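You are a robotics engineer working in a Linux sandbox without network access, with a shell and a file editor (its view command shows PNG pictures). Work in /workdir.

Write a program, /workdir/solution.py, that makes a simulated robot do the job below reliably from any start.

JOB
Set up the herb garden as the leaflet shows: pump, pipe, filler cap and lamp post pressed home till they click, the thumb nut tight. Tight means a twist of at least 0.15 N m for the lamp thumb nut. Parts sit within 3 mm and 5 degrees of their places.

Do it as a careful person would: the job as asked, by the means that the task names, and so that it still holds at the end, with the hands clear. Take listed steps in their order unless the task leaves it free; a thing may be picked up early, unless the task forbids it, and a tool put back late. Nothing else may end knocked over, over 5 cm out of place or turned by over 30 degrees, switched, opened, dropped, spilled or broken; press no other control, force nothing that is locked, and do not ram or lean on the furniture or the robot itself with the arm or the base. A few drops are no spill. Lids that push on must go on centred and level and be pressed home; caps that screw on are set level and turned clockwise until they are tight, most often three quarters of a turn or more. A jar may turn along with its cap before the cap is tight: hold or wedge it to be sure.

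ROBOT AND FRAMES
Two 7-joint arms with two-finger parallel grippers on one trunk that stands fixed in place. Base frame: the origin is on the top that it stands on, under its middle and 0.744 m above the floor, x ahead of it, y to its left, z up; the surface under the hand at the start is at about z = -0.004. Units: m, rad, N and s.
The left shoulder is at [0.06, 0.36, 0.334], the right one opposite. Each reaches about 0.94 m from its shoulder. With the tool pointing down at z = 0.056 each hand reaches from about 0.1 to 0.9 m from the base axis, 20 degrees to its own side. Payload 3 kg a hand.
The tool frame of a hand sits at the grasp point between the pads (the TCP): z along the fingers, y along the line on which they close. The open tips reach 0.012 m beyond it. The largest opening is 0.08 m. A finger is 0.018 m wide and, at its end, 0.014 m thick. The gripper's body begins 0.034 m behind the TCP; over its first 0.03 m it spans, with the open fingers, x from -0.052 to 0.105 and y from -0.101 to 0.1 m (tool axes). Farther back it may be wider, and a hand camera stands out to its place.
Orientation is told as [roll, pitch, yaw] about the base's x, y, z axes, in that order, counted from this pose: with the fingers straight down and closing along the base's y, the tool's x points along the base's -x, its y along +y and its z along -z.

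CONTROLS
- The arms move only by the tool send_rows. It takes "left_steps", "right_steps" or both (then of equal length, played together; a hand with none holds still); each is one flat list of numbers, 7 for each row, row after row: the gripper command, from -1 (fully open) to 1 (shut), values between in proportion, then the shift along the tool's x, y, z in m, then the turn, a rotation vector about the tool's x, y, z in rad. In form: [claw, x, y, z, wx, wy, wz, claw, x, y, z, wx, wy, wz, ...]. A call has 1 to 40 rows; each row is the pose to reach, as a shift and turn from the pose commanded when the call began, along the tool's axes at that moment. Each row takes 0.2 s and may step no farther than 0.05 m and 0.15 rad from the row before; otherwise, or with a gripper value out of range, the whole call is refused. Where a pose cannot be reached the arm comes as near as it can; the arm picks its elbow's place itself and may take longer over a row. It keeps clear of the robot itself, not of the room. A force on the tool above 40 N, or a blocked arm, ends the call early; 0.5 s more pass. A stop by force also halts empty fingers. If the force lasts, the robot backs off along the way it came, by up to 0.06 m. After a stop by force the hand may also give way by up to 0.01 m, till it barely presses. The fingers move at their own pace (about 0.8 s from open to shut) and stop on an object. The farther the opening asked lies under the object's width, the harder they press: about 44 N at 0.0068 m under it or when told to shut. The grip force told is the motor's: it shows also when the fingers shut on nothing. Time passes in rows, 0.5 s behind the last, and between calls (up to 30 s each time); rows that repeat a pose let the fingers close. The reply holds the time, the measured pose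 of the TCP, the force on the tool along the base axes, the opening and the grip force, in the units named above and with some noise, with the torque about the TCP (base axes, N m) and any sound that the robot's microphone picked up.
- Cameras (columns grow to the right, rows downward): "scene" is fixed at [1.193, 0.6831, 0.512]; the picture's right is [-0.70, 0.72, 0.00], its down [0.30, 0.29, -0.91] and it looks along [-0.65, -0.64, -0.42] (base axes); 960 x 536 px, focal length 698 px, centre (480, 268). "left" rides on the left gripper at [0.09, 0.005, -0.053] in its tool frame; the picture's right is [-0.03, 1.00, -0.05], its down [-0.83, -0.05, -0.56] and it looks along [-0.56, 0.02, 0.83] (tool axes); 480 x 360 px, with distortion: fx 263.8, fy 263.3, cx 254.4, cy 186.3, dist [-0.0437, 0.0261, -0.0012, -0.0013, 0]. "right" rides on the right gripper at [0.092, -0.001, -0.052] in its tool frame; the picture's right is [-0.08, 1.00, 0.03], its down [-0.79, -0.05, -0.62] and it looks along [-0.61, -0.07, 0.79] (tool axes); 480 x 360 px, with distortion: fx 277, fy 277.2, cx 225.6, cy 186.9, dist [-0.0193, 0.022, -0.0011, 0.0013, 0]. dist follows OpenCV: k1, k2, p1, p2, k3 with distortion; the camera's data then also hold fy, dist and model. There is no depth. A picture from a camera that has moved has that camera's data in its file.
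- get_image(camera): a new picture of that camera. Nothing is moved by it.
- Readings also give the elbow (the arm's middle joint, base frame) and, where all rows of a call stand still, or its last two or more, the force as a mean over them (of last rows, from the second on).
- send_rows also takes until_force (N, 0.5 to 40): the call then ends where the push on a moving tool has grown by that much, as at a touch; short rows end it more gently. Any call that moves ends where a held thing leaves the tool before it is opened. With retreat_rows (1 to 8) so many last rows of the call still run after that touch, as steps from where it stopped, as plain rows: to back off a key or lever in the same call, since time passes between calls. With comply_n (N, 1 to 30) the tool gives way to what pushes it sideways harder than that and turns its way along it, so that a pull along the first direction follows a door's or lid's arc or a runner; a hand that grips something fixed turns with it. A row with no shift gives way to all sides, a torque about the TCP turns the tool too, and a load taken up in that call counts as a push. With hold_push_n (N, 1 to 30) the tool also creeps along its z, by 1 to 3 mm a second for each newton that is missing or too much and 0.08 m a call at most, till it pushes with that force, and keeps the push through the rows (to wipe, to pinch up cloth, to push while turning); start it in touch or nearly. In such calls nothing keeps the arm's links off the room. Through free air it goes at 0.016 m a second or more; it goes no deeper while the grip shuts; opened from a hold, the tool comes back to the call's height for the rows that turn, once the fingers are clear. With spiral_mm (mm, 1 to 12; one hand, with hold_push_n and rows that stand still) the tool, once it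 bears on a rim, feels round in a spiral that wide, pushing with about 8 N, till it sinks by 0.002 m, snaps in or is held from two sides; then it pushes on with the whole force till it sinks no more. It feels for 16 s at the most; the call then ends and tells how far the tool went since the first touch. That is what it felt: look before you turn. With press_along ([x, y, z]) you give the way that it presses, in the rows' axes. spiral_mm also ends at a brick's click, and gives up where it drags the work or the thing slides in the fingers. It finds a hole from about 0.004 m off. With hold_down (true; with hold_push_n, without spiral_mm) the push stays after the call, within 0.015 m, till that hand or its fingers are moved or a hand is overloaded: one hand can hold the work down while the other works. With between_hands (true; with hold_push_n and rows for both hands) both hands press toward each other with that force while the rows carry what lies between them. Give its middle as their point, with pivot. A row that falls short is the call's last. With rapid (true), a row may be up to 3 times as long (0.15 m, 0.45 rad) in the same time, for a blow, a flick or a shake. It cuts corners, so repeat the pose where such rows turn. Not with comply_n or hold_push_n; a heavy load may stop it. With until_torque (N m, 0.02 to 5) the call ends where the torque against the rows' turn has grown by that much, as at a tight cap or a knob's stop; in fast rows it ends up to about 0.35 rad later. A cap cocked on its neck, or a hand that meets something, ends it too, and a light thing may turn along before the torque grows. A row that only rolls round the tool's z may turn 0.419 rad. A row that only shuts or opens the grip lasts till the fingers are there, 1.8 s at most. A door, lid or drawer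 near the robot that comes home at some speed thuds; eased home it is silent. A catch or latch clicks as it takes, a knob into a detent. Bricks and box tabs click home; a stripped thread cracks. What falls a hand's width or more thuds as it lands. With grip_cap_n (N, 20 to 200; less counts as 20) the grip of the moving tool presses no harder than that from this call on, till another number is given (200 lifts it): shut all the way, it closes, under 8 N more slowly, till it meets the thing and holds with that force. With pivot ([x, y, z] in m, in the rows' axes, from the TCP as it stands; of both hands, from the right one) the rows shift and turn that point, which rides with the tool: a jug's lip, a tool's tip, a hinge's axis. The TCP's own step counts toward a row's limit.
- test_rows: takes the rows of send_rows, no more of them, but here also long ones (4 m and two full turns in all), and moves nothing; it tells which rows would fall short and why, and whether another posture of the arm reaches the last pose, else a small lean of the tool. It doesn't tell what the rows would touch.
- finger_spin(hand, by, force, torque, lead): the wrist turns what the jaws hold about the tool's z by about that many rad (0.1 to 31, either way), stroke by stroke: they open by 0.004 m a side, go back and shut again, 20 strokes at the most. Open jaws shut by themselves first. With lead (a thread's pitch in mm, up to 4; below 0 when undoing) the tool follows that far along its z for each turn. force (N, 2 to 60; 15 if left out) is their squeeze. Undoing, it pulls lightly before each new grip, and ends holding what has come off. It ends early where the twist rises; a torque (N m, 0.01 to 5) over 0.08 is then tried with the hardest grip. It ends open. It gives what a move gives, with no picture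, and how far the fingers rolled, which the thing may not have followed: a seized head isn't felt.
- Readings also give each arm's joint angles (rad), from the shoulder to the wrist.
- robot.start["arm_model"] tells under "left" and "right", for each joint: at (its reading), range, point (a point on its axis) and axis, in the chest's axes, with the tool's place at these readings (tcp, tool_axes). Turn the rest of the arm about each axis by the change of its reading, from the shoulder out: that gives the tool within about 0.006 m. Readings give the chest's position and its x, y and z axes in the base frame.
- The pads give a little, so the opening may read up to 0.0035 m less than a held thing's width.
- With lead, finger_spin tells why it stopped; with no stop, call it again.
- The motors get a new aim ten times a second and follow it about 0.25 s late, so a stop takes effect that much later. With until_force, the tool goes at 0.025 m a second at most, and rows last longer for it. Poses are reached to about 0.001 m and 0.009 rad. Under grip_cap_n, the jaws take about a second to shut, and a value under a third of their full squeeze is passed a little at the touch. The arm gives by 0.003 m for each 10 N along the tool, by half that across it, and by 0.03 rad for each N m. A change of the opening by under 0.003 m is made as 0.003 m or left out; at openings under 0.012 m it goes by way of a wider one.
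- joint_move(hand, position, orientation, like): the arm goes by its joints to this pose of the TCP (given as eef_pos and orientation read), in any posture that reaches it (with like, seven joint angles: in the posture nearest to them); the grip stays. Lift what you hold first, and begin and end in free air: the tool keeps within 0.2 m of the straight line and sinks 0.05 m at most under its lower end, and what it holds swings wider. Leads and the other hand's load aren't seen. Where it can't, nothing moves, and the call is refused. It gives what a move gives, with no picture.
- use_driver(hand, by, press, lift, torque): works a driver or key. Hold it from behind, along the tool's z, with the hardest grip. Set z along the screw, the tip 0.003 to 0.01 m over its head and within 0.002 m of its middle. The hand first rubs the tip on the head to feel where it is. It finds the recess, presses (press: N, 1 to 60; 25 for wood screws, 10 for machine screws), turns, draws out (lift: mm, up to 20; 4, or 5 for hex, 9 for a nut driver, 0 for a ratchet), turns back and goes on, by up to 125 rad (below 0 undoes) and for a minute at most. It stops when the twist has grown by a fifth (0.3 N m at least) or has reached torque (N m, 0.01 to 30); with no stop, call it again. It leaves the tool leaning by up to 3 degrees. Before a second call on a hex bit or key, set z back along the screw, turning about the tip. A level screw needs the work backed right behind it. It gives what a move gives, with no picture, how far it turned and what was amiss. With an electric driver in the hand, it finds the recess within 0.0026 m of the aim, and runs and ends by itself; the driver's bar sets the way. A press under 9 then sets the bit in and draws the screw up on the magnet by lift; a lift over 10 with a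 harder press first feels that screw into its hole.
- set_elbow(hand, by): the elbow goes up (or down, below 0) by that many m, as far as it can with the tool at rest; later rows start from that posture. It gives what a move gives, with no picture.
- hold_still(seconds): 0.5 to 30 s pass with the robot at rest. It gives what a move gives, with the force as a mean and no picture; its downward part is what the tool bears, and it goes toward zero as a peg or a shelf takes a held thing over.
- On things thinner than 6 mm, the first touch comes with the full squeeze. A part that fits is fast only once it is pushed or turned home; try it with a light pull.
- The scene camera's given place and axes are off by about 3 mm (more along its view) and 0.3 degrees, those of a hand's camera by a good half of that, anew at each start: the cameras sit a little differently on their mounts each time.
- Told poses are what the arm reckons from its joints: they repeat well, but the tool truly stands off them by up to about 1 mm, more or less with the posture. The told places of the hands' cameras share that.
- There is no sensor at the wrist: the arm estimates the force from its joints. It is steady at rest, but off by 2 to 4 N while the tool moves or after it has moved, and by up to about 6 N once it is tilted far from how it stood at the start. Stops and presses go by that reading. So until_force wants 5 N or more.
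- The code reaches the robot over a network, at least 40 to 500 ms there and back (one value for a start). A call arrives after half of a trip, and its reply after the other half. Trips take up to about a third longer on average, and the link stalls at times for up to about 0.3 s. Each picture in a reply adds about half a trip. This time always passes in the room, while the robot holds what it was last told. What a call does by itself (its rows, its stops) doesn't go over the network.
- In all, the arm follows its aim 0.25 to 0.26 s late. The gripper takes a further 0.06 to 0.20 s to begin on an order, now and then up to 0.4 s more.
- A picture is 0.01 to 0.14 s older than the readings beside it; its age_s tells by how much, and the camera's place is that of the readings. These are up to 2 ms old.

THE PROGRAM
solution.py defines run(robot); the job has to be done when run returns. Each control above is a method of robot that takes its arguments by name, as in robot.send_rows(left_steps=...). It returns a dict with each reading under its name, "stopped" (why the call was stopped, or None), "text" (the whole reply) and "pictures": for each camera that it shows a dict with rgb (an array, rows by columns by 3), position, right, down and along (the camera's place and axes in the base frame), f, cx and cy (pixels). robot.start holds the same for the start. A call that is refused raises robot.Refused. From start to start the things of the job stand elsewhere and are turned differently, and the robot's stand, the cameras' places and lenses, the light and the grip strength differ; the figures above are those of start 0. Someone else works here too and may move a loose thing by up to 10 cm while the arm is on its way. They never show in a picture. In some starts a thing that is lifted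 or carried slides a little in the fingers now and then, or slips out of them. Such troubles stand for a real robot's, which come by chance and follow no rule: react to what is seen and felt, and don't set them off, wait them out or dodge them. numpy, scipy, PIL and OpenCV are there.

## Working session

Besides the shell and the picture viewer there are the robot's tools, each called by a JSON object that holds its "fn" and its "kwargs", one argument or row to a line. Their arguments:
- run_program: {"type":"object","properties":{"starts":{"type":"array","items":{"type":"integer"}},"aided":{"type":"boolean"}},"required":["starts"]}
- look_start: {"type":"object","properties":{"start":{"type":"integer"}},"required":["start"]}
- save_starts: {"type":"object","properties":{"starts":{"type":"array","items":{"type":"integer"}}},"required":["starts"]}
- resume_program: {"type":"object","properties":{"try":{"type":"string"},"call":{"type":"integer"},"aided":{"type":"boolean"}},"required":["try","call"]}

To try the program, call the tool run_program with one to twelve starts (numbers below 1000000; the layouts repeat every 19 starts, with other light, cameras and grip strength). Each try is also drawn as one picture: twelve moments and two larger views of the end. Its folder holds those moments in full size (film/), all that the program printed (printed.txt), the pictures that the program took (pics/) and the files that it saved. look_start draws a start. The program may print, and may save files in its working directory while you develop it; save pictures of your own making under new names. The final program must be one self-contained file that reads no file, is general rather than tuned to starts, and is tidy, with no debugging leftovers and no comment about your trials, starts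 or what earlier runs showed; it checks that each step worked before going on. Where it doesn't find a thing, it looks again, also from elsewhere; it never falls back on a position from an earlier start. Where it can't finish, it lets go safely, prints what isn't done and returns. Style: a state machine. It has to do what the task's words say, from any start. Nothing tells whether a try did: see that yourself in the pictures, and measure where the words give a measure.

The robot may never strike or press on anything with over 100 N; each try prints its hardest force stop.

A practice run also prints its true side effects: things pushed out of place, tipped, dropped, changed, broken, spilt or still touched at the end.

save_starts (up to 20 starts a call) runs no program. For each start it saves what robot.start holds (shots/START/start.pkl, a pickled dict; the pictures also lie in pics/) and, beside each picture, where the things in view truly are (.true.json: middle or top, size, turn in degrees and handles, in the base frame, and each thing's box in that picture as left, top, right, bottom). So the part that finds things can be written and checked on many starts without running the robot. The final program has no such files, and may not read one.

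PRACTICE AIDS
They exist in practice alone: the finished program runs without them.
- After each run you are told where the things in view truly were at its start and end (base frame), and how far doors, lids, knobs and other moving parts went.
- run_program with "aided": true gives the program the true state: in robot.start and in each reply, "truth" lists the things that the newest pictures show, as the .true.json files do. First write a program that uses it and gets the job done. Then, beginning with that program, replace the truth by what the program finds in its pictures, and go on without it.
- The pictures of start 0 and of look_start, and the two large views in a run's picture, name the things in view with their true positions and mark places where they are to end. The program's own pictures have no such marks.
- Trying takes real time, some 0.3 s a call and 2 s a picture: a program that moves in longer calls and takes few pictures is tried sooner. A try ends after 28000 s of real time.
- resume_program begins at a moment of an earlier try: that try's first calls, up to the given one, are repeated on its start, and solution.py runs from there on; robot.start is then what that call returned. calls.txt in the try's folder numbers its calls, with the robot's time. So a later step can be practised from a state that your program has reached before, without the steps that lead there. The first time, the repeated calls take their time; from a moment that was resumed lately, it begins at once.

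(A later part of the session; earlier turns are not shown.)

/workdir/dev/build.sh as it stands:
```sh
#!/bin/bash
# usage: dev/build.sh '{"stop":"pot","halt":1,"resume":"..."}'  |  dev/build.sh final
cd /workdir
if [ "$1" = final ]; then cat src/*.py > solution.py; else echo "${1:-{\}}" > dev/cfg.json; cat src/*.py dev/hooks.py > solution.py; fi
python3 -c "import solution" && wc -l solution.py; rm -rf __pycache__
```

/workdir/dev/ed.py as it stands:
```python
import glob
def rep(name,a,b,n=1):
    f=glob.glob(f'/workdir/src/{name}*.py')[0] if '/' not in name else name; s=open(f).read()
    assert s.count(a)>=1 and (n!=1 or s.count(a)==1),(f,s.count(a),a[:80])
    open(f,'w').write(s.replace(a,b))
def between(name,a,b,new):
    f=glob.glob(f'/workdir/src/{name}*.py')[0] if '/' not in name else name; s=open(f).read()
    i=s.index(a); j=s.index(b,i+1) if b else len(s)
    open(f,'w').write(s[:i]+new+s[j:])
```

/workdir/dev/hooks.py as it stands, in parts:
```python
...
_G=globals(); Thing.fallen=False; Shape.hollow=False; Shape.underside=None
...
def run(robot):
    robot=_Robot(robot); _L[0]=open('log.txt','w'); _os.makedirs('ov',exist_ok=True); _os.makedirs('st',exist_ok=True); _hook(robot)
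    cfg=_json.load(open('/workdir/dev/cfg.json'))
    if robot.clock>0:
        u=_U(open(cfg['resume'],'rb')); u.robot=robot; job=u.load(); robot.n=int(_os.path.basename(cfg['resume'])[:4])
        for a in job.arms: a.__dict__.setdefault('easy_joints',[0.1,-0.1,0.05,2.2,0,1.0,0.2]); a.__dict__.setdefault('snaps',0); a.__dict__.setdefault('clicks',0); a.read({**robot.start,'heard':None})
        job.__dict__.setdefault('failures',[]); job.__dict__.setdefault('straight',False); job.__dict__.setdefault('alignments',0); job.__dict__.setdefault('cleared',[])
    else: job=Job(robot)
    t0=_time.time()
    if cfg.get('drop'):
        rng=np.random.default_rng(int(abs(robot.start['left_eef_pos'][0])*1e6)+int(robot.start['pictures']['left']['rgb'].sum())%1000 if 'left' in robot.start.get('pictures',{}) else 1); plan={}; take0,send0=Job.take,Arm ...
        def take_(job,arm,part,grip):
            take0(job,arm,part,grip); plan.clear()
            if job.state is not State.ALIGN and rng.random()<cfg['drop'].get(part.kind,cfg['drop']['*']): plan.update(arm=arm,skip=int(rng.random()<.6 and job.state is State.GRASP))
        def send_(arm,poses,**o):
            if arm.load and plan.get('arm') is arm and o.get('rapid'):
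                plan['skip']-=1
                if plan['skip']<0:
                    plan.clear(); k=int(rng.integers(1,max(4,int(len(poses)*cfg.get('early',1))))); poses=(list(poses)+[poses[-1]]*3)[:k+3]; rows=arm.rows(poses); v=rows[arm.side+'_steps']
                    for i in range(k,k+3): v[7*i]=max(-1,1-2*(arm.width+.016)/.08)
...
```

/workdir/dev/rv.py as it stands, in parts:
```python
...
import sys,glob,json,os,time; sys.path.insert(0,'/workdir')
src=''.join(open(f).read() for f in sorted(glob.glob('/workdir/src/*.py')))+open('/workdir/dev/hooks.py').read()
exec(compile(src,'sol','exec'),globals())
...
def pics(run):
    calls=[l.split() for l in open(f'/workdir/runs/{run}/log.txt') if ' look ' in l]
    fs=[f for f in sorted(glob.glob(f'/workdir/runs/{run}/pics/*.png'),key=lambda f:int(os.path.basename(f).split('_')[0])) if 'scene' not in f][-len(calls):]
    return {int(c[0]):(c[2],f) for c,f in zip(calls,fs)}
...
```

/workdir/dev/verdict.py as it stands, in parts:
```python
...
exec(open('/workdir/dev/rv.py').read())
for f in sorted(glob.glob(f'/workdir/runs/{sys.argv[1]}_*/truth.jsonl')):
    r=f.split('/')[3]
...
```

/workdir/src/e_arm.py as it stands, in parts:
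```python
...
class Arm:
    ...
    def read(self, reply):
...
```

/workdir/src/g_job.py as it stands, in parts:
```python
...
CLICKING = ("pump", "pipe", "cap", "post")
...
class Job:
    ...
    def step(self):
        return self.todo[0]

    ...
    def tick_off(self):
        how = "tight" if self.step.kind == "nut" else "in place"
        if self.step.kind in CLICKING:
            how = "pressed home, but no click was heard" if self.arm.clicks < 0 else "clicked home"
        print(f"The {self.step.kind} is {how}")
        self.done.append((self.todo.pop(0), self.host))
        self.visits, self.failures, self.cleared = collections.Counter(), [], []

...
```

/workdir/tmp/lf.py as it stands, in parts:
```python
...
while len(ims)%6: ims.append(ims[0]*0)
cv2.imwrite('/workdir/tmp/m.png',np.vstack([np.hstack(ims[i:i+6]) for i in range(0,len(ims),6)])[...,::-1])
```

{"fn": "run_program", "kwargs": {
  "starts": [200,201,202,203,204,205,206,207],
  "aided": false
}}

```text
start 200: the program ran to its end; ended at 1156 s after 558 calls; force stops 0; side effects: none; picture: runs/044_start200/film.png
truly, at the start (base frame, m): herb garden tank middle [0.435, -0.045, 0.04], turned 109.0 degrees; planting deck middle [0.61, -0.398, 0.016], turned 11.0 degrees; net pot middle [0.582, 0.291, 0.028], turned 9.0 degrees; seed plug middle [0.701, -0.197, 0.033]; sprouting dome middle [0.684, -0.264, 0.021], turned -56.0 degrees; net pot middle [0.467, -0.324, 0.028], turned 123.0 degrees; seed plug middle [0.596, -0.23, 0.033]; sprouting dome middle [0.553, -0.304, 0.021], turned 18.0 degrees; net pot middle [0.636, 0.044, 0.028], turned -156.0 degrees; seed plug middle [0.517, -0.228, 0.033]; sprouting dome middle [0.691, -0.111, 0.021], turned -9.0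 degrees; net pot middle [0.654, 0.113, 0.028], turned -53.0 degrees; seed plug middle [0.474, -0.257, 0.033]; sprouting dome middle [0.691, -0.02, 0.021], turned -6.0 degrees; water gauge middle [0.651, 0.271, 0.041], turned -171.0 degrees; grow lamp middle [0.436, 0.316, 0.013], turned -164.0 degrees
truly, at the end (base frame, m): herb garden tank middle [0.434, -0.045, 0.04], turned 108.0 degrees; planting deck middle [0.45, -0.041, 0.086], turned 108.0 degrees; net pot middle [0.442, 0.06, 0.063], turned 27.0 degrees; seed plug middle [0.442, 0.06, 0.072]; sprouting dome middle [0.483, -0.064, 0.1], turned 8.0 degrees; net pot middle [0.504, -0.127, 0.063], turned 142.0 degrees; seed plug middle [0.483, -0.064, 0.072]; sprouting dome middle [0.505, -0.127, 0.1], turned 52.0 degrees; net pot middle [0.483, -0.064, 0.063], turned 164.0 degrees; seed plug middle [0.461, -0.003, 0.072]; sprouting dome middle [0.461, -0.003, 0.1], turned 24.0 degrees; net pot middle [0.461, -0.003, 0.063], turned -110.0 degrees; seed plug middle [0.505, -0.126, 0.072]; sprouting dome middle [0.442, 0.06, 0.1], turned -18.0 degrees; water gauge middle [0.454, -0.158, 0.058], turned 117.0 degrees; grow lamp middle [0.424, -0.049, 0.231], turned 107.0 degrees
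The pump is clicked home
The pipe is clicked home
The deck is in place
The pot is in place
The pot is in place
The pot is in place
The pot is in place
The plug is in place
The plug is in place
The plug is in place
The plug is in place
The dome is in place
The dome is in place
The dome is in place
The dome is in place
The cap is clicked home
The gauge is in place
The post is clicked home
The lamp is in place
The nut is tight
The lamp stands 1.2 degrees off the tank's line
The herb garden is set up

start 201: the program ran to its end; ended at 1043 s after 525 calls; force stops 0; side effects: none; picture: runs/044_start201/film.png
truly, at the start (base frame, m): herb garden tank middle [0.482, -0.021, 0.038], turned -86.0 degrees; planting deck middle [0.675, -0.367, 0.017], turned 13.0 degrees; net pot middle [0.73, -0.078, 0.027], turned 109.0 degrees; seed plug middle [0.706, -0.182, 0.032]; sprouting dome middle [0.539, -0.299, 0.021], turned 160.0 degrees; net pot middle [0.591, -0.246, 0.027], turned -69.0 degrees; seed plug middle [0.615, 0.271, 0.032]; sprouting dome middle [0.668, -0.246, 0.021], turned -36.0 degrees; net pot middle [0.678, 0.061, 0.027], turned -113.0 degrees; seed plug middle [0.604, -0.193, 0.032]; sprouting dome middle [0.712, -0.011, 0.021], turned 36.0 degrees; net pot middle [0.761, -0.25, 0.027], turned -91.0 degrees; seed plug middle [0.43, -0.216, 0.028]; sprouting dome middle [0.666, 0.127, 0.021], turned -79.0 degrees; water gauge middle [0.737, -0.157, 0.039], turned 43.0 degrees; grow lamp middle [0.47, 0.357, 0.013], turned -167.0 degrees
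truly, at the end (base frame, m): herb garden tank middle [0.482, -0.021, 0.038], turned -86.0 degrees; planting deck middle [0.468, -0.022, 0.081], turned -86.0 degrees; net pot middle [0.445, 0.006, 0.06], turned -170.0 degrees; seed plug middle [0.445, 0.006, 0.069]; sprouting dome middle [0.453, -0.117, 0.094], turned -165.0 degrees; net pot middle [0.45, -0.055, 0.06], turned -95.0 degrees; seed plug middle [0.44, 0.068, 0.069]; sprouting dome middle [0.45, -0.055, 0.094], turned -17.0 degrees; net pot middle [0.44, 0.068, 0.06], turned -167.0 degrees; seed plug middle [0.45, -0.055, 0.069]; sprouting dome middle [0.445, 0.006, 0.094], turned 70.0 degrees; net pot middle [0.453, -0.116, 0.06], turned 169.0 degrees; seed plug middle [0.453, -0.116, 0.068]; sprouting dome middle [0.44, 0.068, 0.094], turned -105.0 degrees; water gauge middle [0.493, 0.084, 0.055], turned 32.0 degrees; grow lamp middle [0.492, -0.019, 0.216], turned -87.0 degrees
The pump is clicked home
The pipe is clicked home
The deck is in place
The pot is in place
The pot is in place
The pot is in place
The pot is in place
The plug is in place
The plug is in place
The plug is in place
The plug is in place
The dome is in place
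The dome is in place
The dome is in place
The dome is in place
The cap is clicked home
The gauge is in place
The post is clicked home
The lamp is in place
The nut is tight
The lamp stands 1.2 degrees off the tank's line
The herb garden is set up

start 202: the program ran to its end; ended at 1069 s after 544 calls; force stops 0; side effects: none; picture: runs/044_start202/film.png
truly, at the start (base frame, m): herb garden tank middle [0.446, -0.134, 0.034], turned 88.0 degrees; planting deck middle [0.531, -0.523, 0.012], turned -11.0 degrees; net pot middle [0.669, -0.233, 0.022], turned 77.0 degrees; seed plug middle [0.666, -0.369, 0.027]; sprouting dome middle [0.661, -0.027, 0.016], turned -51.0 degrees; net pot middle [0.659, -0.161, 0.022], turned 132.0 degrees; seed plug middle [0.607, -0.371, 0.027]; sprouting dome middle [0.594, -0.436, 0.016], turned -47.0 degrees; net pot middle [0.528, -0.417, 0.022], turned 126.0 degrees; seed plug middle [0.495, 0.123, 0.028]; sprouting dome middle [0.68, -0.097, 0.016], turned 69.0 degrees; net pot middle [0.673, -0.436, 0.022], turned 10.0 degrees; seed plug middle [0.335, -0.357, 0.023]; sprouting dome middle [0.353, -0.448, 0.012], turned 75.0 degrees; water gauge middle [0.543, -0.355, 0.035], turned -166.0 degrees; grow lamp middle [0.509, 0.24, 0.008], turned 173.0 degrees
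truly, at the end (base frame, m): herb garden tank middle [0.443, -0.134, 0.034], turned 87.0 degrees; planting deck middle [0.458, -0.134, 0.079], turned 87.0 degrees; net pot middle [0.482, -0.104, 0.057], turned 44.0 degrees; seed plug middle [0.478, -0.168, 0.066]; sprouting dome middle [0.486, -0.041, 0.093], turned -41.0 degrees; net pot middle [0.486, -0.04, 0.057], turned -142.0 degrees; seed plug middle [0.477, -0.232, 0.066]; sprouting dome middle [0.478, -0.168, 0.093], turned -20.0 degrees; net pot middle [0.478, -0.167, 0.057], turned 89.0 degrees; seed plug middle [0.486, -0.04, 0.066]; sprouting dome middle [0.481, -0.103, 0.093], turned 66.0 degrees; net pot middle [0.477, -0.232, 0.057], turned -10.0 degrees; seed plug middle [0.482, -0.104, 0.066]; sprouting dome middle [0.476, -0.231, 0.093], turned 101.0 degrees; water gauge middle [0.42, -0.241, 0.052], turned -173.0 degrees; grow lamp middle [0.433, -0.134, 0.22], turned 86.0 degrees
The pump is clicked home
The pipe is clicked home
The deck is in place
The pot is in place
The pot is in place
The pot is in place
The pot is in place
The plug is in place
The plug is in place
The plug is in place
The plug is in place
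The dome is in place
The dome is in place
The dome is in place
The dome is in place
The cap is clicked home
The gauge is in place
The post is clicked home
The lamp is in place
The nut is tight
The lamp stands 0.9 degrees off the tank's line
The herb garden is set up

start 203: the program ran to its end; ended at 1372 s after 688 calls; force stops 0; side effects: none; picture: runs/044_start203/film.png
truly, at the start (base frame, m): herb garden tank middle [0.49, 0.034, 0.038], turned -78.0 degrees; planting deck middle [0.67, -0.324, 0.017], turned 11.0 degrees; net pot middle [0.59, 0.455, 0.027], turned 147.0 degrees; seed plug middle [0.68, 0.3, 0.032]; sprouting dome middle [0.794, -0.186, 0.021], turned -129.0 degrees; net pot middle [0.674, 0.027, 0.028], turned -153.0 degrees; seed plug middle [0.665, -0.17, 0.032]; sprouting dome middle [0.639, 0.17, 0.022], turned 141.0 degrees; net pot middle [0.62, -0.221, 0.027], turned 152.0 degrees; seed plug middle [0.618, -0.152, 0.032]; sprouting dome middle [0.708, -0.029, 0.022], turned 65.0 degrees; net pot middle [0.705, -0.204, 0.027], turned 24.0 degrees; seed plug middle [0.442, -0.168, 0.028]; sprouting dome middle [0.453, -0.336, 0.017], turned -161.0 degrees; water gauge middle [0.775, -0.132, 0.039], turned 29.0 degrees; grow lamp middle [0.462, 0.377, 0.013], turned -167.0 degrees
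truly, at the end (base frame, m): herb garden tank middle [0.49, 0.034, 0.038], turned -79.0 degrees; planting deck middle [0.476, 0.031, 0.081], turned -79.0 degrees; net pot middle [0.438, 0.117, 0.06], turned -39.0 degrees; sprouting dome middle [0.462, -0.003, 0.095], turned 138.0 degrees; net pot middle [0.45, 0.056, 0.06], turned -92.0 degrees; seed plug middle [0.474, -0.064, 0.069]; sprouting dome middle [0.438, 0.118, 0.095], turned 123.0 degrees; net pot middle [0.474, -0.064, 0.06], turned 148.0 degrees; seed plug middle [0.45, 0.056, 0.069]; sprouting dome middle [0.451, 0.056, 0.095], turned 104.0 degrees; net pot middle [0.462, -0.003, 0.06], turned -24.0 degrees; seed plug middle [0.461, -0.003, 0.069]; sprouting dome middle [0.475, -0.064, 0.095], turned -179.0 degrees; water gauge middle [0.487, 0.139, 0.055], turned 26.0 degrees; grow lamp middle [0.5, 0.038, 0.217], turned -80.0 degrees; riser pipe middle [0.495, 0.091, 0.071], turned -4.0 degrees
The pump is clicked home
The pipe is clicked home
The deck is in place
Trouble in GRASP: the fingers did not close on the pot
The pot is in place
The pot is in place
Trouble in CARRY: the pot has slipped out
The pot is in place
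The pot is in place
The plug is in place
The plug is in place
The plug is in place
The plug is in place
The dome is in place
The dome is in place
The dome is in place
The dome is in place
The cap is clicked home
The gauge is in place
The post is clicked home
The lamp is in place
The nut is tight
The lamp stands 1.6 degrees off the tank's line
The herb garden is set up

start 204: the program ran to its end; ended at 1164 s after 563 calls; force stops 0; side effects: none; picture: runs/044_start204/film.png
truly, at the start (base frame, m): herb garden tank middle [0.504, -0.056, 0.039], turned 83.0 degrees; planting deck middle [0.6, -0.437, 0.016], turned 0.0 degrees; net pot middle [0.688, -0.1, 0.027], turned -49.0 degrees; seed plug middle [0.69, -0.255, 0.032]; sprouting dome middle [0.719, -0.31, 0.021], turned -81.0 degrees; net pot middle [0.555, -0.332, 0.027], turned -48.0 degrees; seed plug middle [0.622, -0.269, 0.032]; sprouting dome middle [0.667, -0.008, 0.021], turned -140.0 degrees; net pot middle [0.707, 0.313, 0.027], turned -131.0 degrees; seed plug middle [0.733, 0.242, 0.032]; sprouting dome middle [0.687, -0.168, 0.021], turned -5.0 degrees; net pot middle [0.472, -0.306, 0.027], turned -151.0 degrees; seed plug middle [0.455, -0.216, 0.038]; sprouting dome middle [0.677, 0.053, 0.021], turned -73.0 degrees; water gauge middle [0.525, -0.252, 0.04], turned -41.0 degrees; grow lamp middle [0.539, 0.305, 0.012], turned -180.0 degrees
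truly, at the end (base frame, m): herb garden tank middle [0.504, -0.056, 0.039], turned 83.0 degrees; planting deck middle [0.52, -0.058, 0.085], turned 83.0 degrees; net pot middle [0.548, -0.026, 0.062], turned -84.0 degrees; seed plug middle [0.54, -0.093, 0.071]; sprouting dome middle [0.533, -0.159, 0.099], turned -58.0 degrees; net pot middle [0.533, -0.159, 0.062], turned -55.0 degrees; seed plug middle [0.533, -0.159, 0.071]; sprouting dome middle [0.549, -0.026, 0.099], turned 122.0 degrees; net pot middle [0.556, 0.037, 0.062], turned -137.0 degrees; seed plug middle [0.556, 0.037, 0.071]; sprouting dome middle [0.54, -0.094, 0.099], turned 49.0 degrees; net pot middle [0.54, -0.093, 0.062], turned 172.0 degrees; seed plug middle [0.549, -0.027, 0.071]; sprouting dome middle [0.556, 0.036, 0.099], turned -5.0 degrees; water gauge middle [0.475, -0.164, 0.057], turned -62.0 degrees; grow lamp middle [0.493, -0.055, 0.229], turned 83.0 degrees
The pump is clicked home
The pipe is clicked home
The deck is in place
The pot is in place
The pot is in place
The pot is in place
The pot is in place
The plug is in place
The plug is in place
The plug is in place
The plug is in place
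The dome is in place
The dome is in place
The dome is in place
The dome is in place
The cap is clicked home
The gauge is in place
The post is clicked home
The lamp is in place
The nut is tight
The lamp stands 0.4 degrees off the tank's line
The herb garden is set up

start 205: the program ran to its end; ended at 1147 s after 572 calls; force stops 0; side effects: none; picture: runs/044_start205/film.png
truly, at the start (base frame, m): herb garden tank middle [0.488, 0.015, 0.039], turned 99.0 degrees; planting deck middle [0.658, -0.329, 0.016], turned 11.0 degrees; net pot middle [0.686, -0.223, 0.027], turned 8.0 degrees; seed plug middle [0.725, -0.148, 0.032]; sprouting dome middle [0.744, -0.201, 0.02], turned -75.0 degrees; net pot middle [0.668, 0.041, 0.027], turned 6.0 degrees; seed plug middle [0.625, 0.284, 0.032]; sprouting dome middle [0.672, -0.032, 0.02], turned -99.0 degrees; net pot middle [0.652, 0.11, 0.027], turned -70.0 degrees; seed plug middle [0.607, -0.164, 0.032]; sprouting dome middle [0.612, -0.221, 0.02], turned 136.0 degrees; net pot middle [0.611, 0.177, 0.027], turned -17.0 degrees; seed plug middle [0.498, -0.18, 0.032]; water gauge middle [0.644, -0.149, 0.04], turned 156.0 degrees; grow lamp middle [0.433, 0.39, 0.012], turned -46.0 degrees; water pump middle [0.541, 0.38, 0.028], turned 13.0 degrees
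truly, at the end (base frame, m): herb garden tank middle [0.488, 0.015, 0.039], turned 99.0 degrees; planting deck middle [0.504, 0.017, 0.085], turned 99.0 degrees; net pot middle [0.542, -0.077, 0.062], turned 96.0 degrees; seed plug middle [0.522, 0.052, 0.072]; sprouting dome middle [0.522, 0.052, 0.1], turned -21.0 degrees; net pot middle [0.534, -0.013, 0.062], turned 60.0 degrees; seed plug middle [0.513, 0.118, 0.072]; sprouting dome middle [0.512, 0.119, 0.1], turned -18.0 degrees; net pot middle [0.522, 0.052, 0.062], turned -137.0 degrees; seed plug middle [0.534, -0.013, 0.072]; sprouting dome middle [0.534, -0.013, 0.1], turned -170.0 degrees; net pot middle [0.512, 0.119, 0.062], turned 22.0 degrees; seed plug middle [0.542, -0.077, 0.072]; sprouting dome middle [0.542, -0.077, 0.1], turned 135.0 degrees; water gauge middle [0.489, -0.1, 0.057], turned 90.0 degrees; grow lamp middle [0.478, 0.013, 0.231], turned 98.0 degrees
The pump is clicked home
The pipe is clicked home
The deck is in place
The pot is in place
The pot is in place
The pot is in place
The pot is in place
The plug is in place
The plug is in place
The plug is in place
The plug is in place
The dome is in place
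The dome is in place
The dome is in place
The dome is in place
The cap is clicked home
The gauge is in place
Trouble in APPROACH: the post is gone
The post is clicked home
The lamp is in place
The nut is tight
The lamp stands 0.6 degrees off the tank's line
The herb garden is set up

start 206: the program ran to its end; ended at 1198 s after 666 calls; force stops 0; side effects: none; picture: runs/044_start206/film.png
truly, at the start (base frame, m): herb garden tank middle [0.411, -0.02, 0.03], turned 74.0 degrees; planting deck middle [0.425, -0.405, 0.009], turned -12.0 degrees; net pot middle [0.554, -0.163, 0.02], turned -177.0 degrees; seed plug middle [0.588, -0.278, 0.024]; sprouting dome middle [0.597, -0.334, 0.013], turned 143.0 degrees; net pot middle [0.449, -0.3, 0.019], turned 121.0 degrees; seed plug middle [0.525, -0.261, 0.024]; sprouting dome middle [0.618, -0.055, 0.014], turned -51.0 degrees; net pot middle [0.611, 0.328, 0.019], turned -171.0 degrees; seed plug middle [0.428, -0.242, 0.024]; sprouting dome middle [0.584, -0.101, 0.014], turned 149.0 degrees; net pot middle [0.635, 0.001, 0.02], turned -153.0 degrees; seed plug middle [0.303, -0.221, 0.02]; sprouting dome middle [0.275, -0.297, 0.01], turned -15.0 degrees; water gauge middle [0.747, 0.184, 0.027], turned 133.0 degrees; grow lamp middle [0.539, 0.231, 0.006], turned -110.0 degrees
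truly, at the end (base frame, m): herb garden tank middle [0.41, -0.02, 0.03], turned 74.0 degrees; planting deck middle [0.425, -0.024, 0.073], turned 74.0 degrees; net pot middle [0.438, -0.059, 0.052], turned -104.0 degrees; seed plug middle [0.42, -0.117, 0.06]; sprouting dome middle [0.421, -0.118, 0.086], turned 172.0 degrees; net pot middle [0.42, -0.117, 0.052], turned 91.0 degrees; seed plug middle [0.438, -0.059, 0.06]; sprouting dome middle [0.472, 0.057, 0.086], turned -52.0 degrees; net pot middle [0.471, 0.058, 0.052], turned 83.0 degrees; seed plug middle [0.456, -0.001, 0.06]; sprouting dome middle [0.456, 0.0, 0.086], turned 133.0 degrees; net pot middle [0.456, 0.0, 0.052], turned 146.0 degrees; seed plug middle [0.471, 0.057, 0.06]; sprouting dome middle [0.438, -0.058, 0.086], turned 59.0 degrees; water gauge middle [0.366, -0.114, 0.047], turned 146.0 degrees; grow lamp middle [0.4, -0.018, 0.206], turned 73.0 degrees
The pump is clicked home
The pipe is clicked home
The deck is in place
The pot is in place
The pot is in place
The pot is in place
The pot is in place
The plug is in place
The plug is in place
The plug is in place
The plug is in place
The dome is in place
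The dome is in place
The dome is in place
The dome is in place
The cap is clicked home
The gauge is in place
The post is clicked home
The lamp is in place
The nut is tight
The lamp stands 0.9 degrees off the tank's line
The herb garden is set up

start 207: the program ran to its end; ended at 1242 s after 555 calls; force stops 0; side effects: none; picture: runs/044_start207/film.png
truly, at the start (base frame, m): herb garden tank middle [0.474, -0.003, 0.04], turned 87.0 degrees; planting deck middle [0.477, -0.381, 0.016], turned -11.0 degrees; net pot middle [0.456, -0.262, 0.028], turned -162.0 degrees; seed plug middle [0.644, -0.253, 0.033]; sprouting dome middle [0.596, -0.238, 0.021], turned 19.0 degrees; net pot middle [0.658, -0.117, 0.028], turned 52.0 degrees; seed plug middle [0.611, -0.305, 0.033]; sprouting dome middle [0.531, -0.276, 0.021], turned -45.0 degrees; net pot middle [0.393, -0.247, 0.028], turned 137.0 degrees; seed plug middle [0.69, 0.184, 0.033]; sprouting dome middle [0.675, 0.031, 0.021], turned 170.0 degrees; net pot middle [0.686, 0.095, 0.028], turned 63.0 degrees; seed plug middle [0.295, -0.183, 0.029]; sprouting dome middle [0.675, -0.056, 0.021], turned -17.0 degrees; water gauge middle [0.548, -0.216, 0.041], turned 59.0 degrees; grow lamp middle [0.512, 0.357, 0.013], turned 175.0 degrees
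truly, at the end (base frame, m): herb garden tank middle [0.474, -0.003, 0.04], turned 87.0 degrees; planting deck middle [0.491, -0.004, 0.087], turned 87.0 degrees; net pot middle [0.51, -0.105, 0.064], turned 166.0 degrees; seed plug middle [0.513, -0.038, 0.073]; sprouting dome middle [0.513, -0.038, 0.101], turned -133.0 degrees; net pot middle [0.517, 0.03, 0.064], turned 20.0 degrees; seed plug middle [0.51, -0.105, 0.073]; sprouting dome middle [0.51, -0.105, 0.101], turned -47.0 degrees; net pot middle [0.513, -0.038, 0.064], turned -121.0 degrees; seed plug middle [0.519, 0.096, 0.073]; sprouting dome middle [0.519, 0.096, 0.101], turned 152.0 degrees; net pot middle [0.519, 0.096, 0.064], turned 105.0 degrees; seed plug middle [0.516, 0.029, 0.073]; sprouting dome middle [0.517, 0.03, 0.101], turned -19.0 degrees; water gauge middle [0.451, -0.116, 0.058], turned 11.0 degrees; grow lamp middle [0.463, -0.003, 0.235], turned 86.0 degrees
The pump is clicked home
The pipe is clicked home
The deck is in place
The pot is in place
The pot is in place
The pot is in place
The pot is in place
The plug is in place
The plug is in place
The plug is in place
The plug is in place
The dome is in place
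The dome is in place
The dome is in place
The dome is in place
The cap is clicked home
The gauge is in place
The post is clicked home
The lamp is in place
The nut is tight
The lamp stands 1.0 degrees off the tank's line
The herb garden is set up
```

```bash
cd /workdir; cp -r src tmp/src_044; ls runs/044_start203 runs/044_start203/film; ls runs/044_start203/pics | tail -8; for r in 041_start100 041_start82 041_start91; do grep -A9 -E '^INSERT (pump|pipe)' runs/$r/log.txt | grep -E 'seated|snap|CHECK|n2 ' | cut -c1-170; done
```

```text
runs/044_start203:
calls.txt
film
film.png
pics
printed.txt
solution.py

runs/044_start203/film:
00_0s.png
01_52s.png
02_103s.png
03_155s.png
04_220s.png
05_313s.png
06_412s.png
07_580s.png
08_803s.png
09_1046s.png
10_1161s.png
11_1372s.png
717_left.json
717_left.png
719_left.json
719_left.png
737_left.json
737_left.png
740_left.json
740_left.png
    seated(432.3,-62.9,55.8) polar(-0.85,0.56,0.06,-0.00,0.00,-0.82) seat(432.5,-62.8,1.2)
  50 t124 L n22 {'until_force': 22} p(432.8,-62.6,56.8) F(-1,1,-3) w7.9 g41 >> heard: snap stopped in row 12 (left hand): the force on the tool changed by as much as was 
CHECK pump call 50 t124 wall281
  51 t126 L n2  p(432.8,-62.6,57.8) F(-0,1,-1) w14.1 g0.1
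    seated(430.0,-65.3,82.9) polar(0.67,0.47,0.08,0.00,0.00,2.29) seat(432.8,-63.2,41.5)
  100 t222 R n22 {'until_force': 22} p(431.5,-64.3,86.8) F(2,2,3) w10.6 g41 >> heard: snap, pop stopped in row 13 (right hand): the force on the tool changed by as much a
CHECK pipe call 100 t222 wall441
  101 t224 R n2  p(431.7,-64.2,86.8) F(1,1,1) w17.6 g0.1
  102 t226 R n2 {'grip_cap_n': 200} p(431.7,-64.2,86.8) F(1,1,0) w10.6 g42
    seated(366.1,-85.2,48.6) polar(-0.97,0.54,0.05,0.00,0.00,-1.48) seat(365.8,-85.2,-2.1)
  50 t111 L n22 {'until_force': 22} p(366.4,-85.3,49.5) F(1,1,-2) w7.7 g28 >> heard: snap stopped in row 11 (left hand): the force on the tool changed by as much as was a
CHECK pump call 50 t111 wall283
  51 t112 L n2  p(366.5,-85.2,50.4) F(0,2,-0) w14.6 g0.1
    seated(365.2,-85.4,76.2) polar(0.73,0.41,0.08,0.00,0.00,1.55) seat(365.6,-85.4,36.3)
  100 t188 R n22 {'until_force': 22} p(365.7,-85.2,76.6) F(2,-1,3) w9.9 g29 >> heard: snap stopped in row 11 (right hand): the force on the tool changed by as much as was
CHECK pipe call 100 t188 wall406
  101 t189 R n2  p(364.7,-85.0,77.7) F(0,-0,2) w16.0 g0
    seated(480.1,-46.3,65.1) polar(-0.77,0.58,0.07,0.00,-0.00,-1.17) seat(480.5,-46.3,4.8)
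  50 t111 L n22 {'until_force': 22} p(480.6,-46.3,66.3) F(-0,1,-1) w8.4 g41 >> heard: snap stopped in row 11 (left hand): the force on the tool changed by as much as was 
CHECK pump call 50 t111 wall289
  51 t113 L n2  p(480.9,-46.4,66.7) F(1,-1,1) w14.4 g0.1
    seated(481.1,-45.8,89.4) polar(-0.77,0.58,0.09,0.00,-0.00,-1.43) seat(480.3,-46.0,47.3)
  73 t146 L n25 {'until_force': 30} p(481.4,-45.8,90.8) F(0,0,-0) w11.0 g41 >> heard: snap stopped in row 15 (left hand): the force on the tool changed by as much as was 
CHECK pipe call 73 t146 wall341
  74 t147 L n2  p(481.4,-45.8,90.7) F(1,1,-1) w17.0 g0
```

View /workdir/runs/044_start203/film.png

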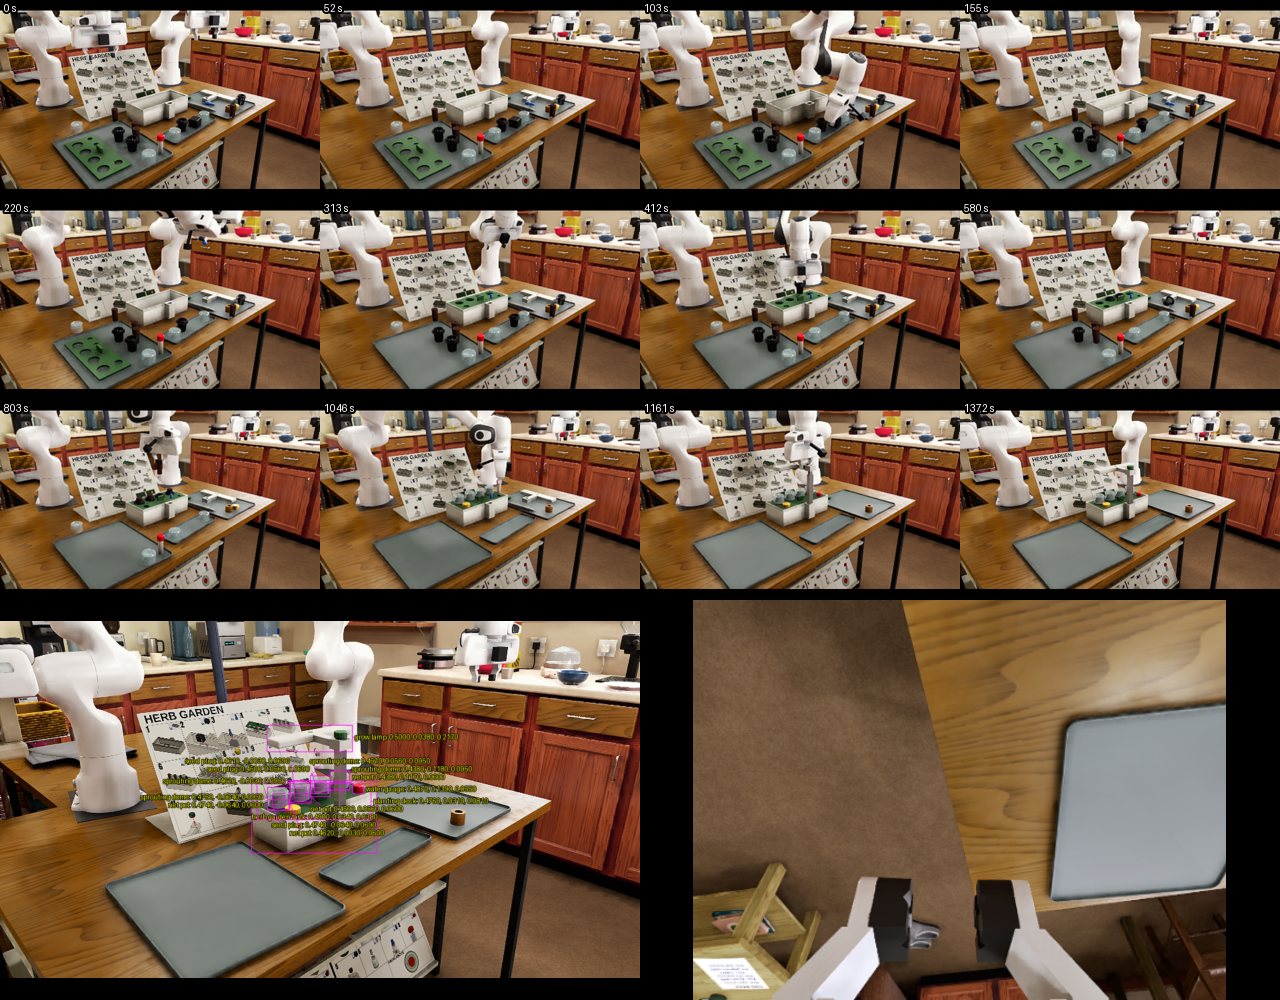

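```bash
cd /workdir && cat > dev/ends.py <<'E'
# dev/py dev/ends.py 044 : last hand picture + end crop of the scene, per start
import sys,glob,os,cv2,numpy as np
ims=[]
for d in sorted(glob.glob(f'/workdir/runs/{sys.argv[1]}_*')):
    fs=sorted(glob.glob(d+'/pics/*.png'),key=lambda f:int(os.path.basename(f).split('_')[0]))
    im=cv2.imread(fs[-1]); cv2.putText(im,d.split('start')[-1],(5,25),0,.8,(0,0,255),2); ims.append(im)
while len(ims)%4: ims.append(ims[0]*0)
cv2.imwrite('/workdir/tmp/m.png',np.vstack([np.hstack(ims[i:i+4]) for i in range(0,len(ims),4)]))
E
dev/py dev/ends.py 044; cp tmp/m.png tmp/m1.png; cd runs/044_start203/pics; ls *.png | sort -n | tail -32 | tr '\n' ' '
```

```text
578_right.png 584_right.png 586_right.png 593_right.png 598_left.png 601_left.png 608_left.png 610_left.png 617_left.png 622_right.png 625_right.png 631_right.png 633_right.png 641_right.png 646_left.png 649_left.png 658_right.png 660_right.png 669_right.png 671_right.png 679_right.png 684_left.png 687_left.png 693_left.png 695_left.png 704_left.png 708_left.png 711_left.png 717_left.png 719_left.png 737_left.png 740_left.png 
```

View /workdir/tmp/m1.png

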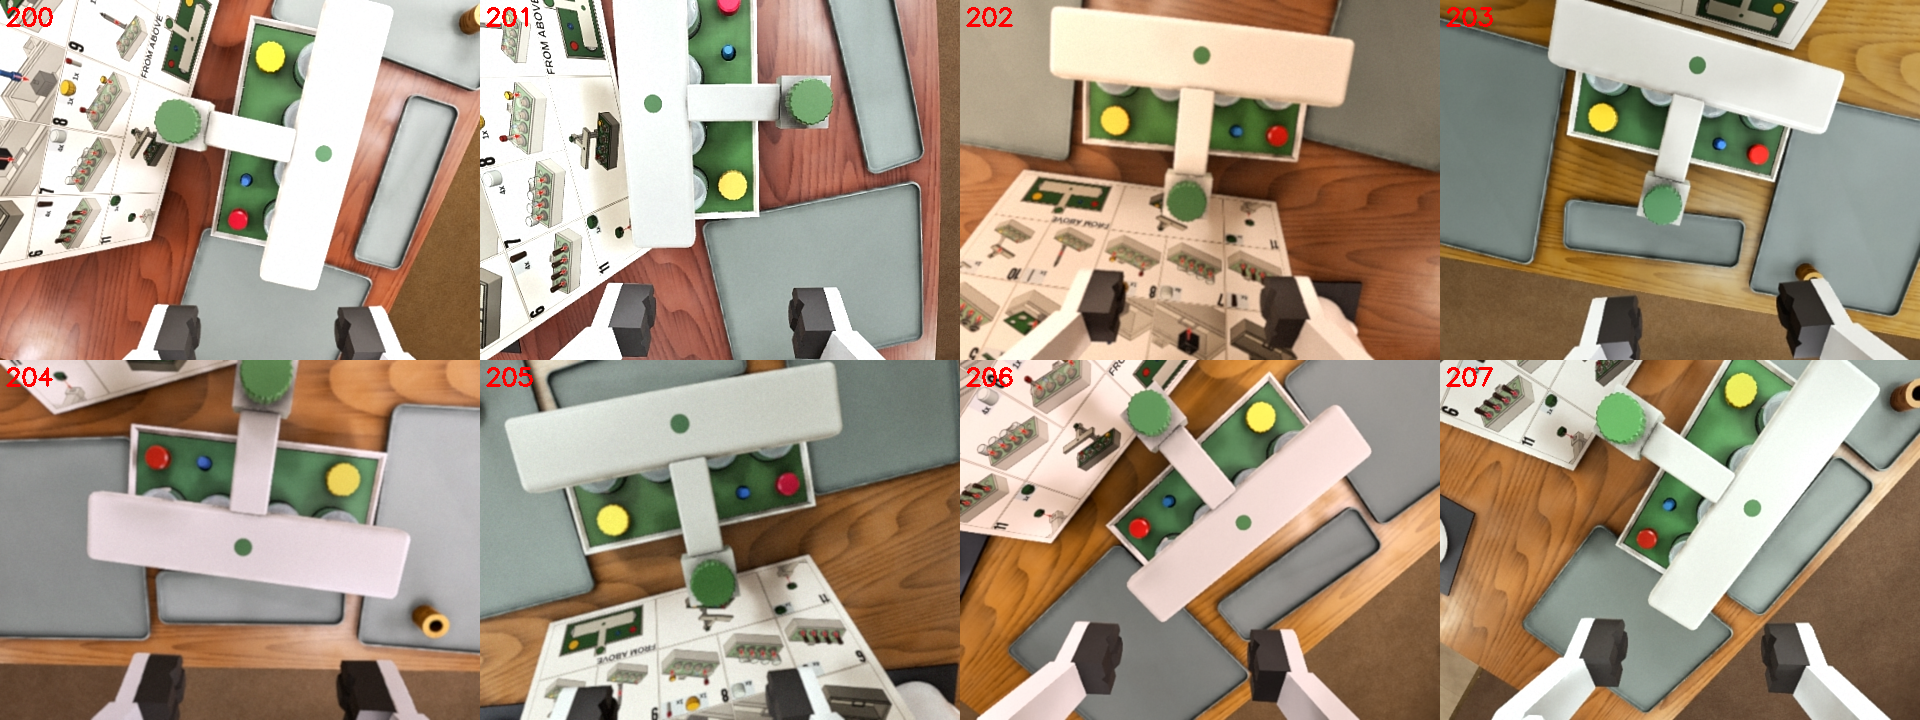

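```bash
cd /workdir/runs/044_start203/pics; ls *.png | sort -n | tr '\n' ' ' | sed 's/_left.png/L/g; s/_right.png/R/g'; cd /workdir; cat dev/mont.py; P=runs/044_start203/pics; dev/py dev/mont.py 3 1 $P/584_right.png $P/608_left.png $P/631_right.png
```

```text
000L 000R 000_scene.png 004L 006L 008L 011L 013L 017R 019R 021R 024R 026R 029R 031R 035L 038L 043L 047L 059R 061R 071R 073R 081R 087L 090L 105L 108L 118R 120R 129R 131R 139R 143R 147R 154R 156R 163R 169L 172L 183L 185L 187L 190L 192L 195R 197R 199R 201R 203R 206R 208R 210R 212R 216L 218L 220L 222L 227L 230L 236L 239L 246L 252R 255R 261R 263R 271R 276L 279L 292L 294L 296L 298L 300L 303R 305R 308R 310R 312R 314R 316R 318R 320R 323L 326L 328L 330L 336R 339R 345R 347R 354R 360L 363L 371R 373R 382R 384R 391R 395R 399R 405R 407R 414R 419L 423L 429L 431L 438L 443R 446R 453R 455R 462R 466R 469R 476R 478R 485R 490L 493L 499L 501L 509L 514R 517R 523R 525R 532R 537R 540R 546R 548R 555R 559R 562R 575R 578R 584R 586R 593R 598L 601L 608L 610L 617L 622R 625R 631R 633R 641R 646L 649L 658R 660R 669R 671R 679R 684L 687L 693L 695L 704L 708L 711L 717L 719L 737L 740L import sys
from PIL import Image, ImageDraw
def mont(files,out,cols=3,scale=1.0,crop=None):
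    ims=[Image.open(f).convert('RGB') for f in files]
    if crop: ims=[i.crop(crop) for i in ims]
    w=int(ims[0].width*scale);h=int(ims[0].height*scale)
    W=Image.new('RGB',(w*cols,h*((len(ims)+cols-1)//cols)))
    for k,(i,f) in enumerate(zip(ims,files)):
        i=i.resize((w,h),Image.BICUBIC); d=ImageDraw.Draw(i); d.text((3,3),f.split('/')[-1],fill=(255,0,255))
        W.paste(i,((k%cols)*w,(k//cols)*h))
    W.save(out)
if __name__=='__main__':
    a=sys.argv[1:]; crop=None
    if a[0].startswith('crop='): crop=tuple(int(x) for x in a[0][5:].split(',')); a=a[1:]
    mont(a[2:],'/workdir/tmp/m.png',int(a[0]),float(a[1]),crop)
```

View /workdir/tmp/m.png

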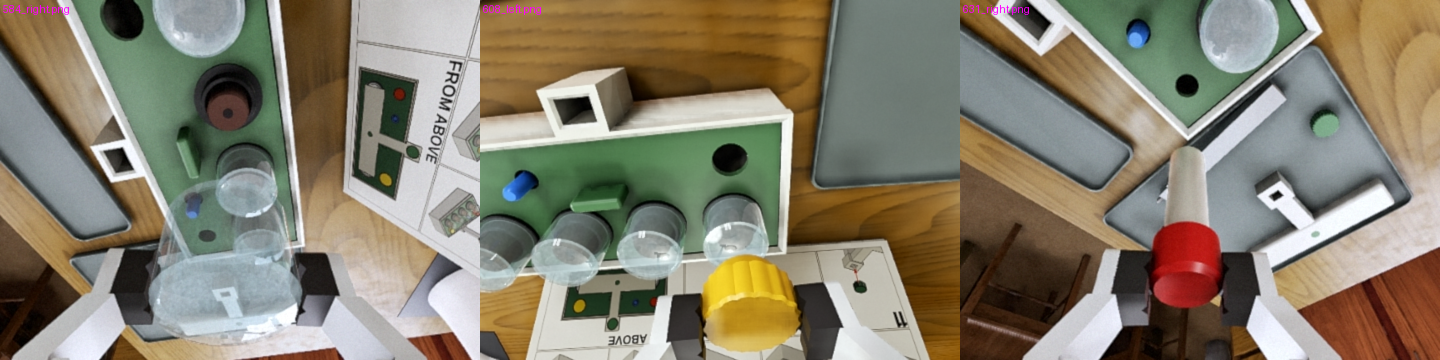

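```bash
cd /workdir; P=runs/044_start203/pics; dev/py dev/mont.py 4 0.8 $P/485_right.png $P/499_left.png $P/169_left.png $P/172_left.png $P/227_left.png $P/230_left.png $P/279_left.png $P/326_left.png; sed -n '160,182p' runs/044_start203/calls.txt | tr '\n' ';'
```

```text
160 310.9 s get_image;161 313.4 s send_rows;162 313.6 s get_image;163 315.2 s send_rows;164 315.3 s get_image;165 317.5 s send_rows;166 320.4 s send_rows;167 320.6 s get_image;168 322.3 s send_rows;169 322.5 s get_image;170 324.6 s send_rows;171 324.8 s get_image;172 326.7 s send_rows;173 326.8 s get_image;174 328.4 s send_rows;175 328.5 s get_image;176 331.4 s send_rows;177 331.6 s get_image;178 334.9 s send_rows;179 335.1 s get_image;180 338.5 s send_rows;181 338.7 s get_image;182 342.0 s send_rows;
```

View /workdir/tmp/m.png

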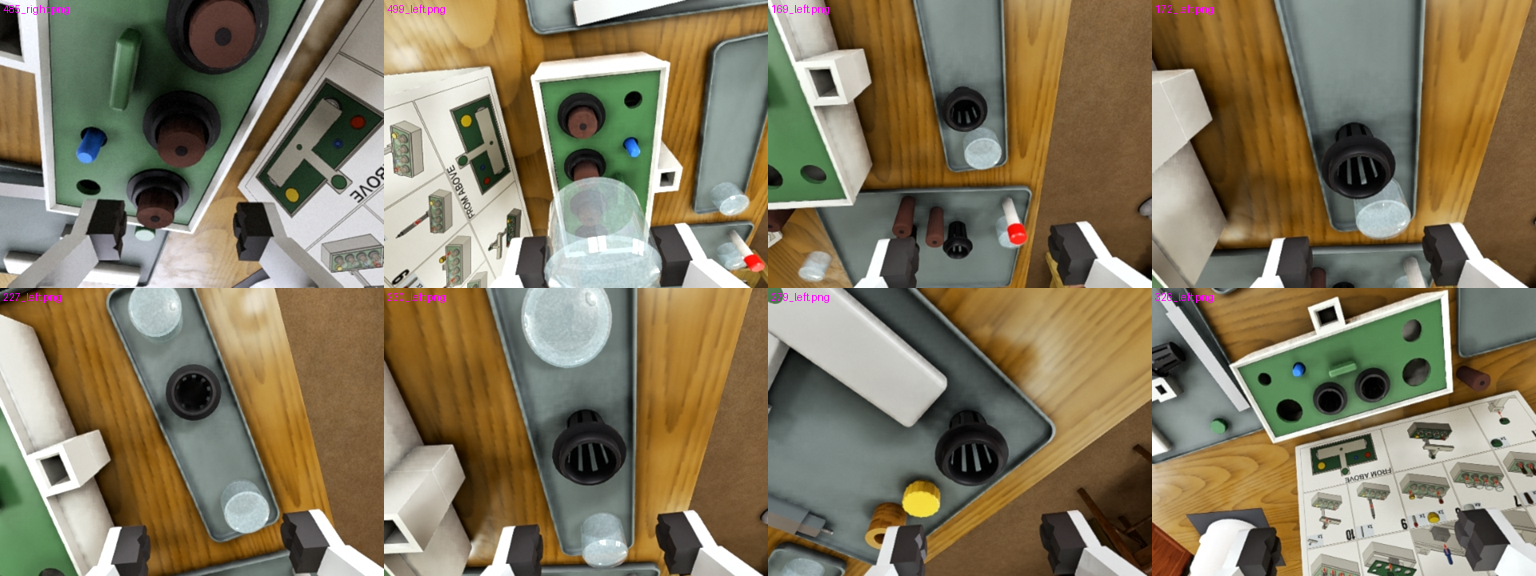

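```bash
cd /workdir && cat > tmp/p.py <<'E'
exec(open('/workdir/dev/ed.py').read())
between('g','''        how = "tight" if''','''        self.done.append''','''        how = "is tight" if self.step.kind == "nut" else "is in place"
        if self.step.kind in CLICKING:
            how = "is pressed home, but no click was heard" if self.arm.clicks < 0 else "has clicked home"
        print(f"The {self.step.kind} {how}")
''')
rep('/workdir/dev/hooks.py',"    t0=_time.time()\n","    t0=_time.time()\n    import builtins as _b\n    _G['print']=lambda *a,**k: None if not k and str(a[0]).endswith(('is in place','has clicked home')) else _b.print(*a,**k)\n")
E
python3 tmp/p.py && dev/build.sh '{"giveup":"insert"}'
```

```text
2283 solution.py
```

{"fn": "run_program", "kwargs": {
  "starts": [0,5],
  "aided": true
}}

```text
start 0: the program ran to its end; ended at 126 s after 55 calls; force stops 0; side effects: none; picture: runs/045_start0/film.png
truly, at the start (base frame, m): herb garden tank middle [0.446, 0.039, 0.038], turned -81.0 degrees; planting deck middle [0.511, -0.349, 0.015], turned 2.0 degrees; net pot middle [0.626, -0.209, 0.026], turned -99.0 degrees; seed plug middle [0.609, -0.155, 0.031]; sprouting dome middle [0.636, -0.079, 0.02], turned 59.0 degrees; net pot middle [0.461, -0.246, 0.026], turned -8.0 degrees; seed plug middle [0.522, -0.172, 0.031]; sprouting dome middle [0.383, -0.234, 0.019], turned 83.0 degrees; net pot middle [0.56, -0.221, 0.026], turned 150.0 degrees; seed plug middle [0.48, -0.154, 0.031]; sprouting dome middle [0.642, -0.015, 0.02], turned 128.0 degrees; net pot middle [0.68, 0.13, 0.026], turned -18.0 degrees; seed plug middle [0.239, -0.25, 0.027]; sprouting dome middle [0.659, 0.055, 0.02], turned -171.0 degrees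; water gauge middle [0.684, 0.265, 0.039], turned -168.0 degrees; grow lamp middle [0.501, 0.406, 0.011], turned 177.0 degrees
truly, at the end (base frame, m): herb garden tank middle [0.446, 0.039, 0.038], turned -81.0 degrees; planting deck middle [0.511, -0.349, 0.015], turned 2.0 degrees; net pot middle [0.626, -0.209, 0.026], turned -99.0 degrees; seed plug middle [0.609, -0.155, 0.031]; sprouting dome middle [0.636, -0.079, 0.02], turned 59.0 degrees; net pot middle [0.461, -0.246, 0.026], turned -8.0 degrees; seed plug middle [0.522, -0.172, 0.031]; sprouting dome middle [0.383, -0.234, 0.019], turned 83.0 degrees; net pot middle [0.56, -0.221, 0.026], turned 150.0 degrees; seed plug middle [0.48, -0.154, 0.031]; sprouting dome middle [0.642, -0.015, 0.02], turned 128.0 degrees; net pot middle [0.68, 0.13, 0.026], turned -18.0 degrees; seed plug middle [0.239, -0.25, 0.027]; sprouting dome middle [0.659, 0.055, 0.02], turned -171.0 degrees; water gauge middle [0.684, 0.265, 0.039], turned -168.0 degrees; grow lamp middle [0.501, 0.406, 0.011], turned 177.0 degrees
Not done: pump, pipe, deck, pot, pot, pot, pot, plug, plug, plug, plug, dome, dome, dome, dome, cap, gauge, post, lamp, nut

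start 5: the program ran to its end; ended at 125 s after 55 calls; force stops 0; side effects: none; picture: runs/045_start5/film.png
truly, at the start (base frame, m): herb garden tank middle [0.414, -0.008, 0.033], turned 125.0 degrees; planting deck middle [0.55, -0.377, 0.011], turned 8.0 degrees; net pot middle [0.415, -0.293, 0.022], turned -42.0 degrees; seed plug middle [0.567, -0.207, 0.027]; sprouting dome middle [0.645, -0.269, 0.016], turned -6.0 degrees; net pot middle [0.612, -0.034, 0.022], turned -2.0 degrees; seed plug middle [0.603, 0.251, 0.027]; sprouting dome middle [0.557, -0.272, 0.016], turned -80.0 degrees; net pot middle [0.484, -0.28, 0.022], turned 122.0 degrees; seed plug middle [0.476, -0.195, 0.027]; sprouting dome middle [0.609, 0.038, 0.016], turned 3.0 degrees; net pot middle [0.61, 0.123, 0.022], turned 70.0 degrees; seed plug middle [0.244, -0.273, 0.023]; sprouting dome middle [0.619, -0.094, 0.016], turned 96.0 degrees; water gauge middle [0.612, -0.177, 0.034], turned 160.0 degrees; grow lamp middle [0.379, 0.346, 0.008], turned -166.0 degrees
truly, at the end (base frame, m): herb garden tank middle [0.414, -0.008, 0.033], turned 125.0 degrees; planting deck middle [0.55, -0.377, 0.011], turned 8.0 degrees; net pot middle [0.415, -0.293, 0.022], turned -42.0 degrees; seed plug middle [0.567, -0.207, 0.027]; sprouting dome middle [0.645, -0.269, 0.016], turned -6.0 degrees; net pot middle [0.612, -0.034, 0.022], turned -2.0 degrees; seed plug middle [0.603, 0.251, 0.027]; sprouting dome middle [0.557, -0.272, 0.016], turned -80.0 degrees; net pot middle [0.484, -0.28, 0.022], turned 122.0 degrees; seed plug middle [0.476, -0.195, 0.027]; sprouting dome middle [0.609, 0.038, 0.016], turned 3.0 degrees; net pot middle [0.61, 0.123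, 0.022], turned 70.0 degrees; seed plug middle [0.244, -0.273, 0.023]; sprouting dome middle [0.619, -0.094, 0.016], turned 96.0 degrees; water gauge middle [0.612, -0.177, 0.034], turned 160.0 degrees; grow lamp middle [0.379, 0.346, 0.008], turned -166.0 degrees
Not done: pump, pipe, deck, pot, pot, pot, pot, plug, plug, plug, plug, dome, dome, dome, dome, cap, gauge, post, lamp, nut
```

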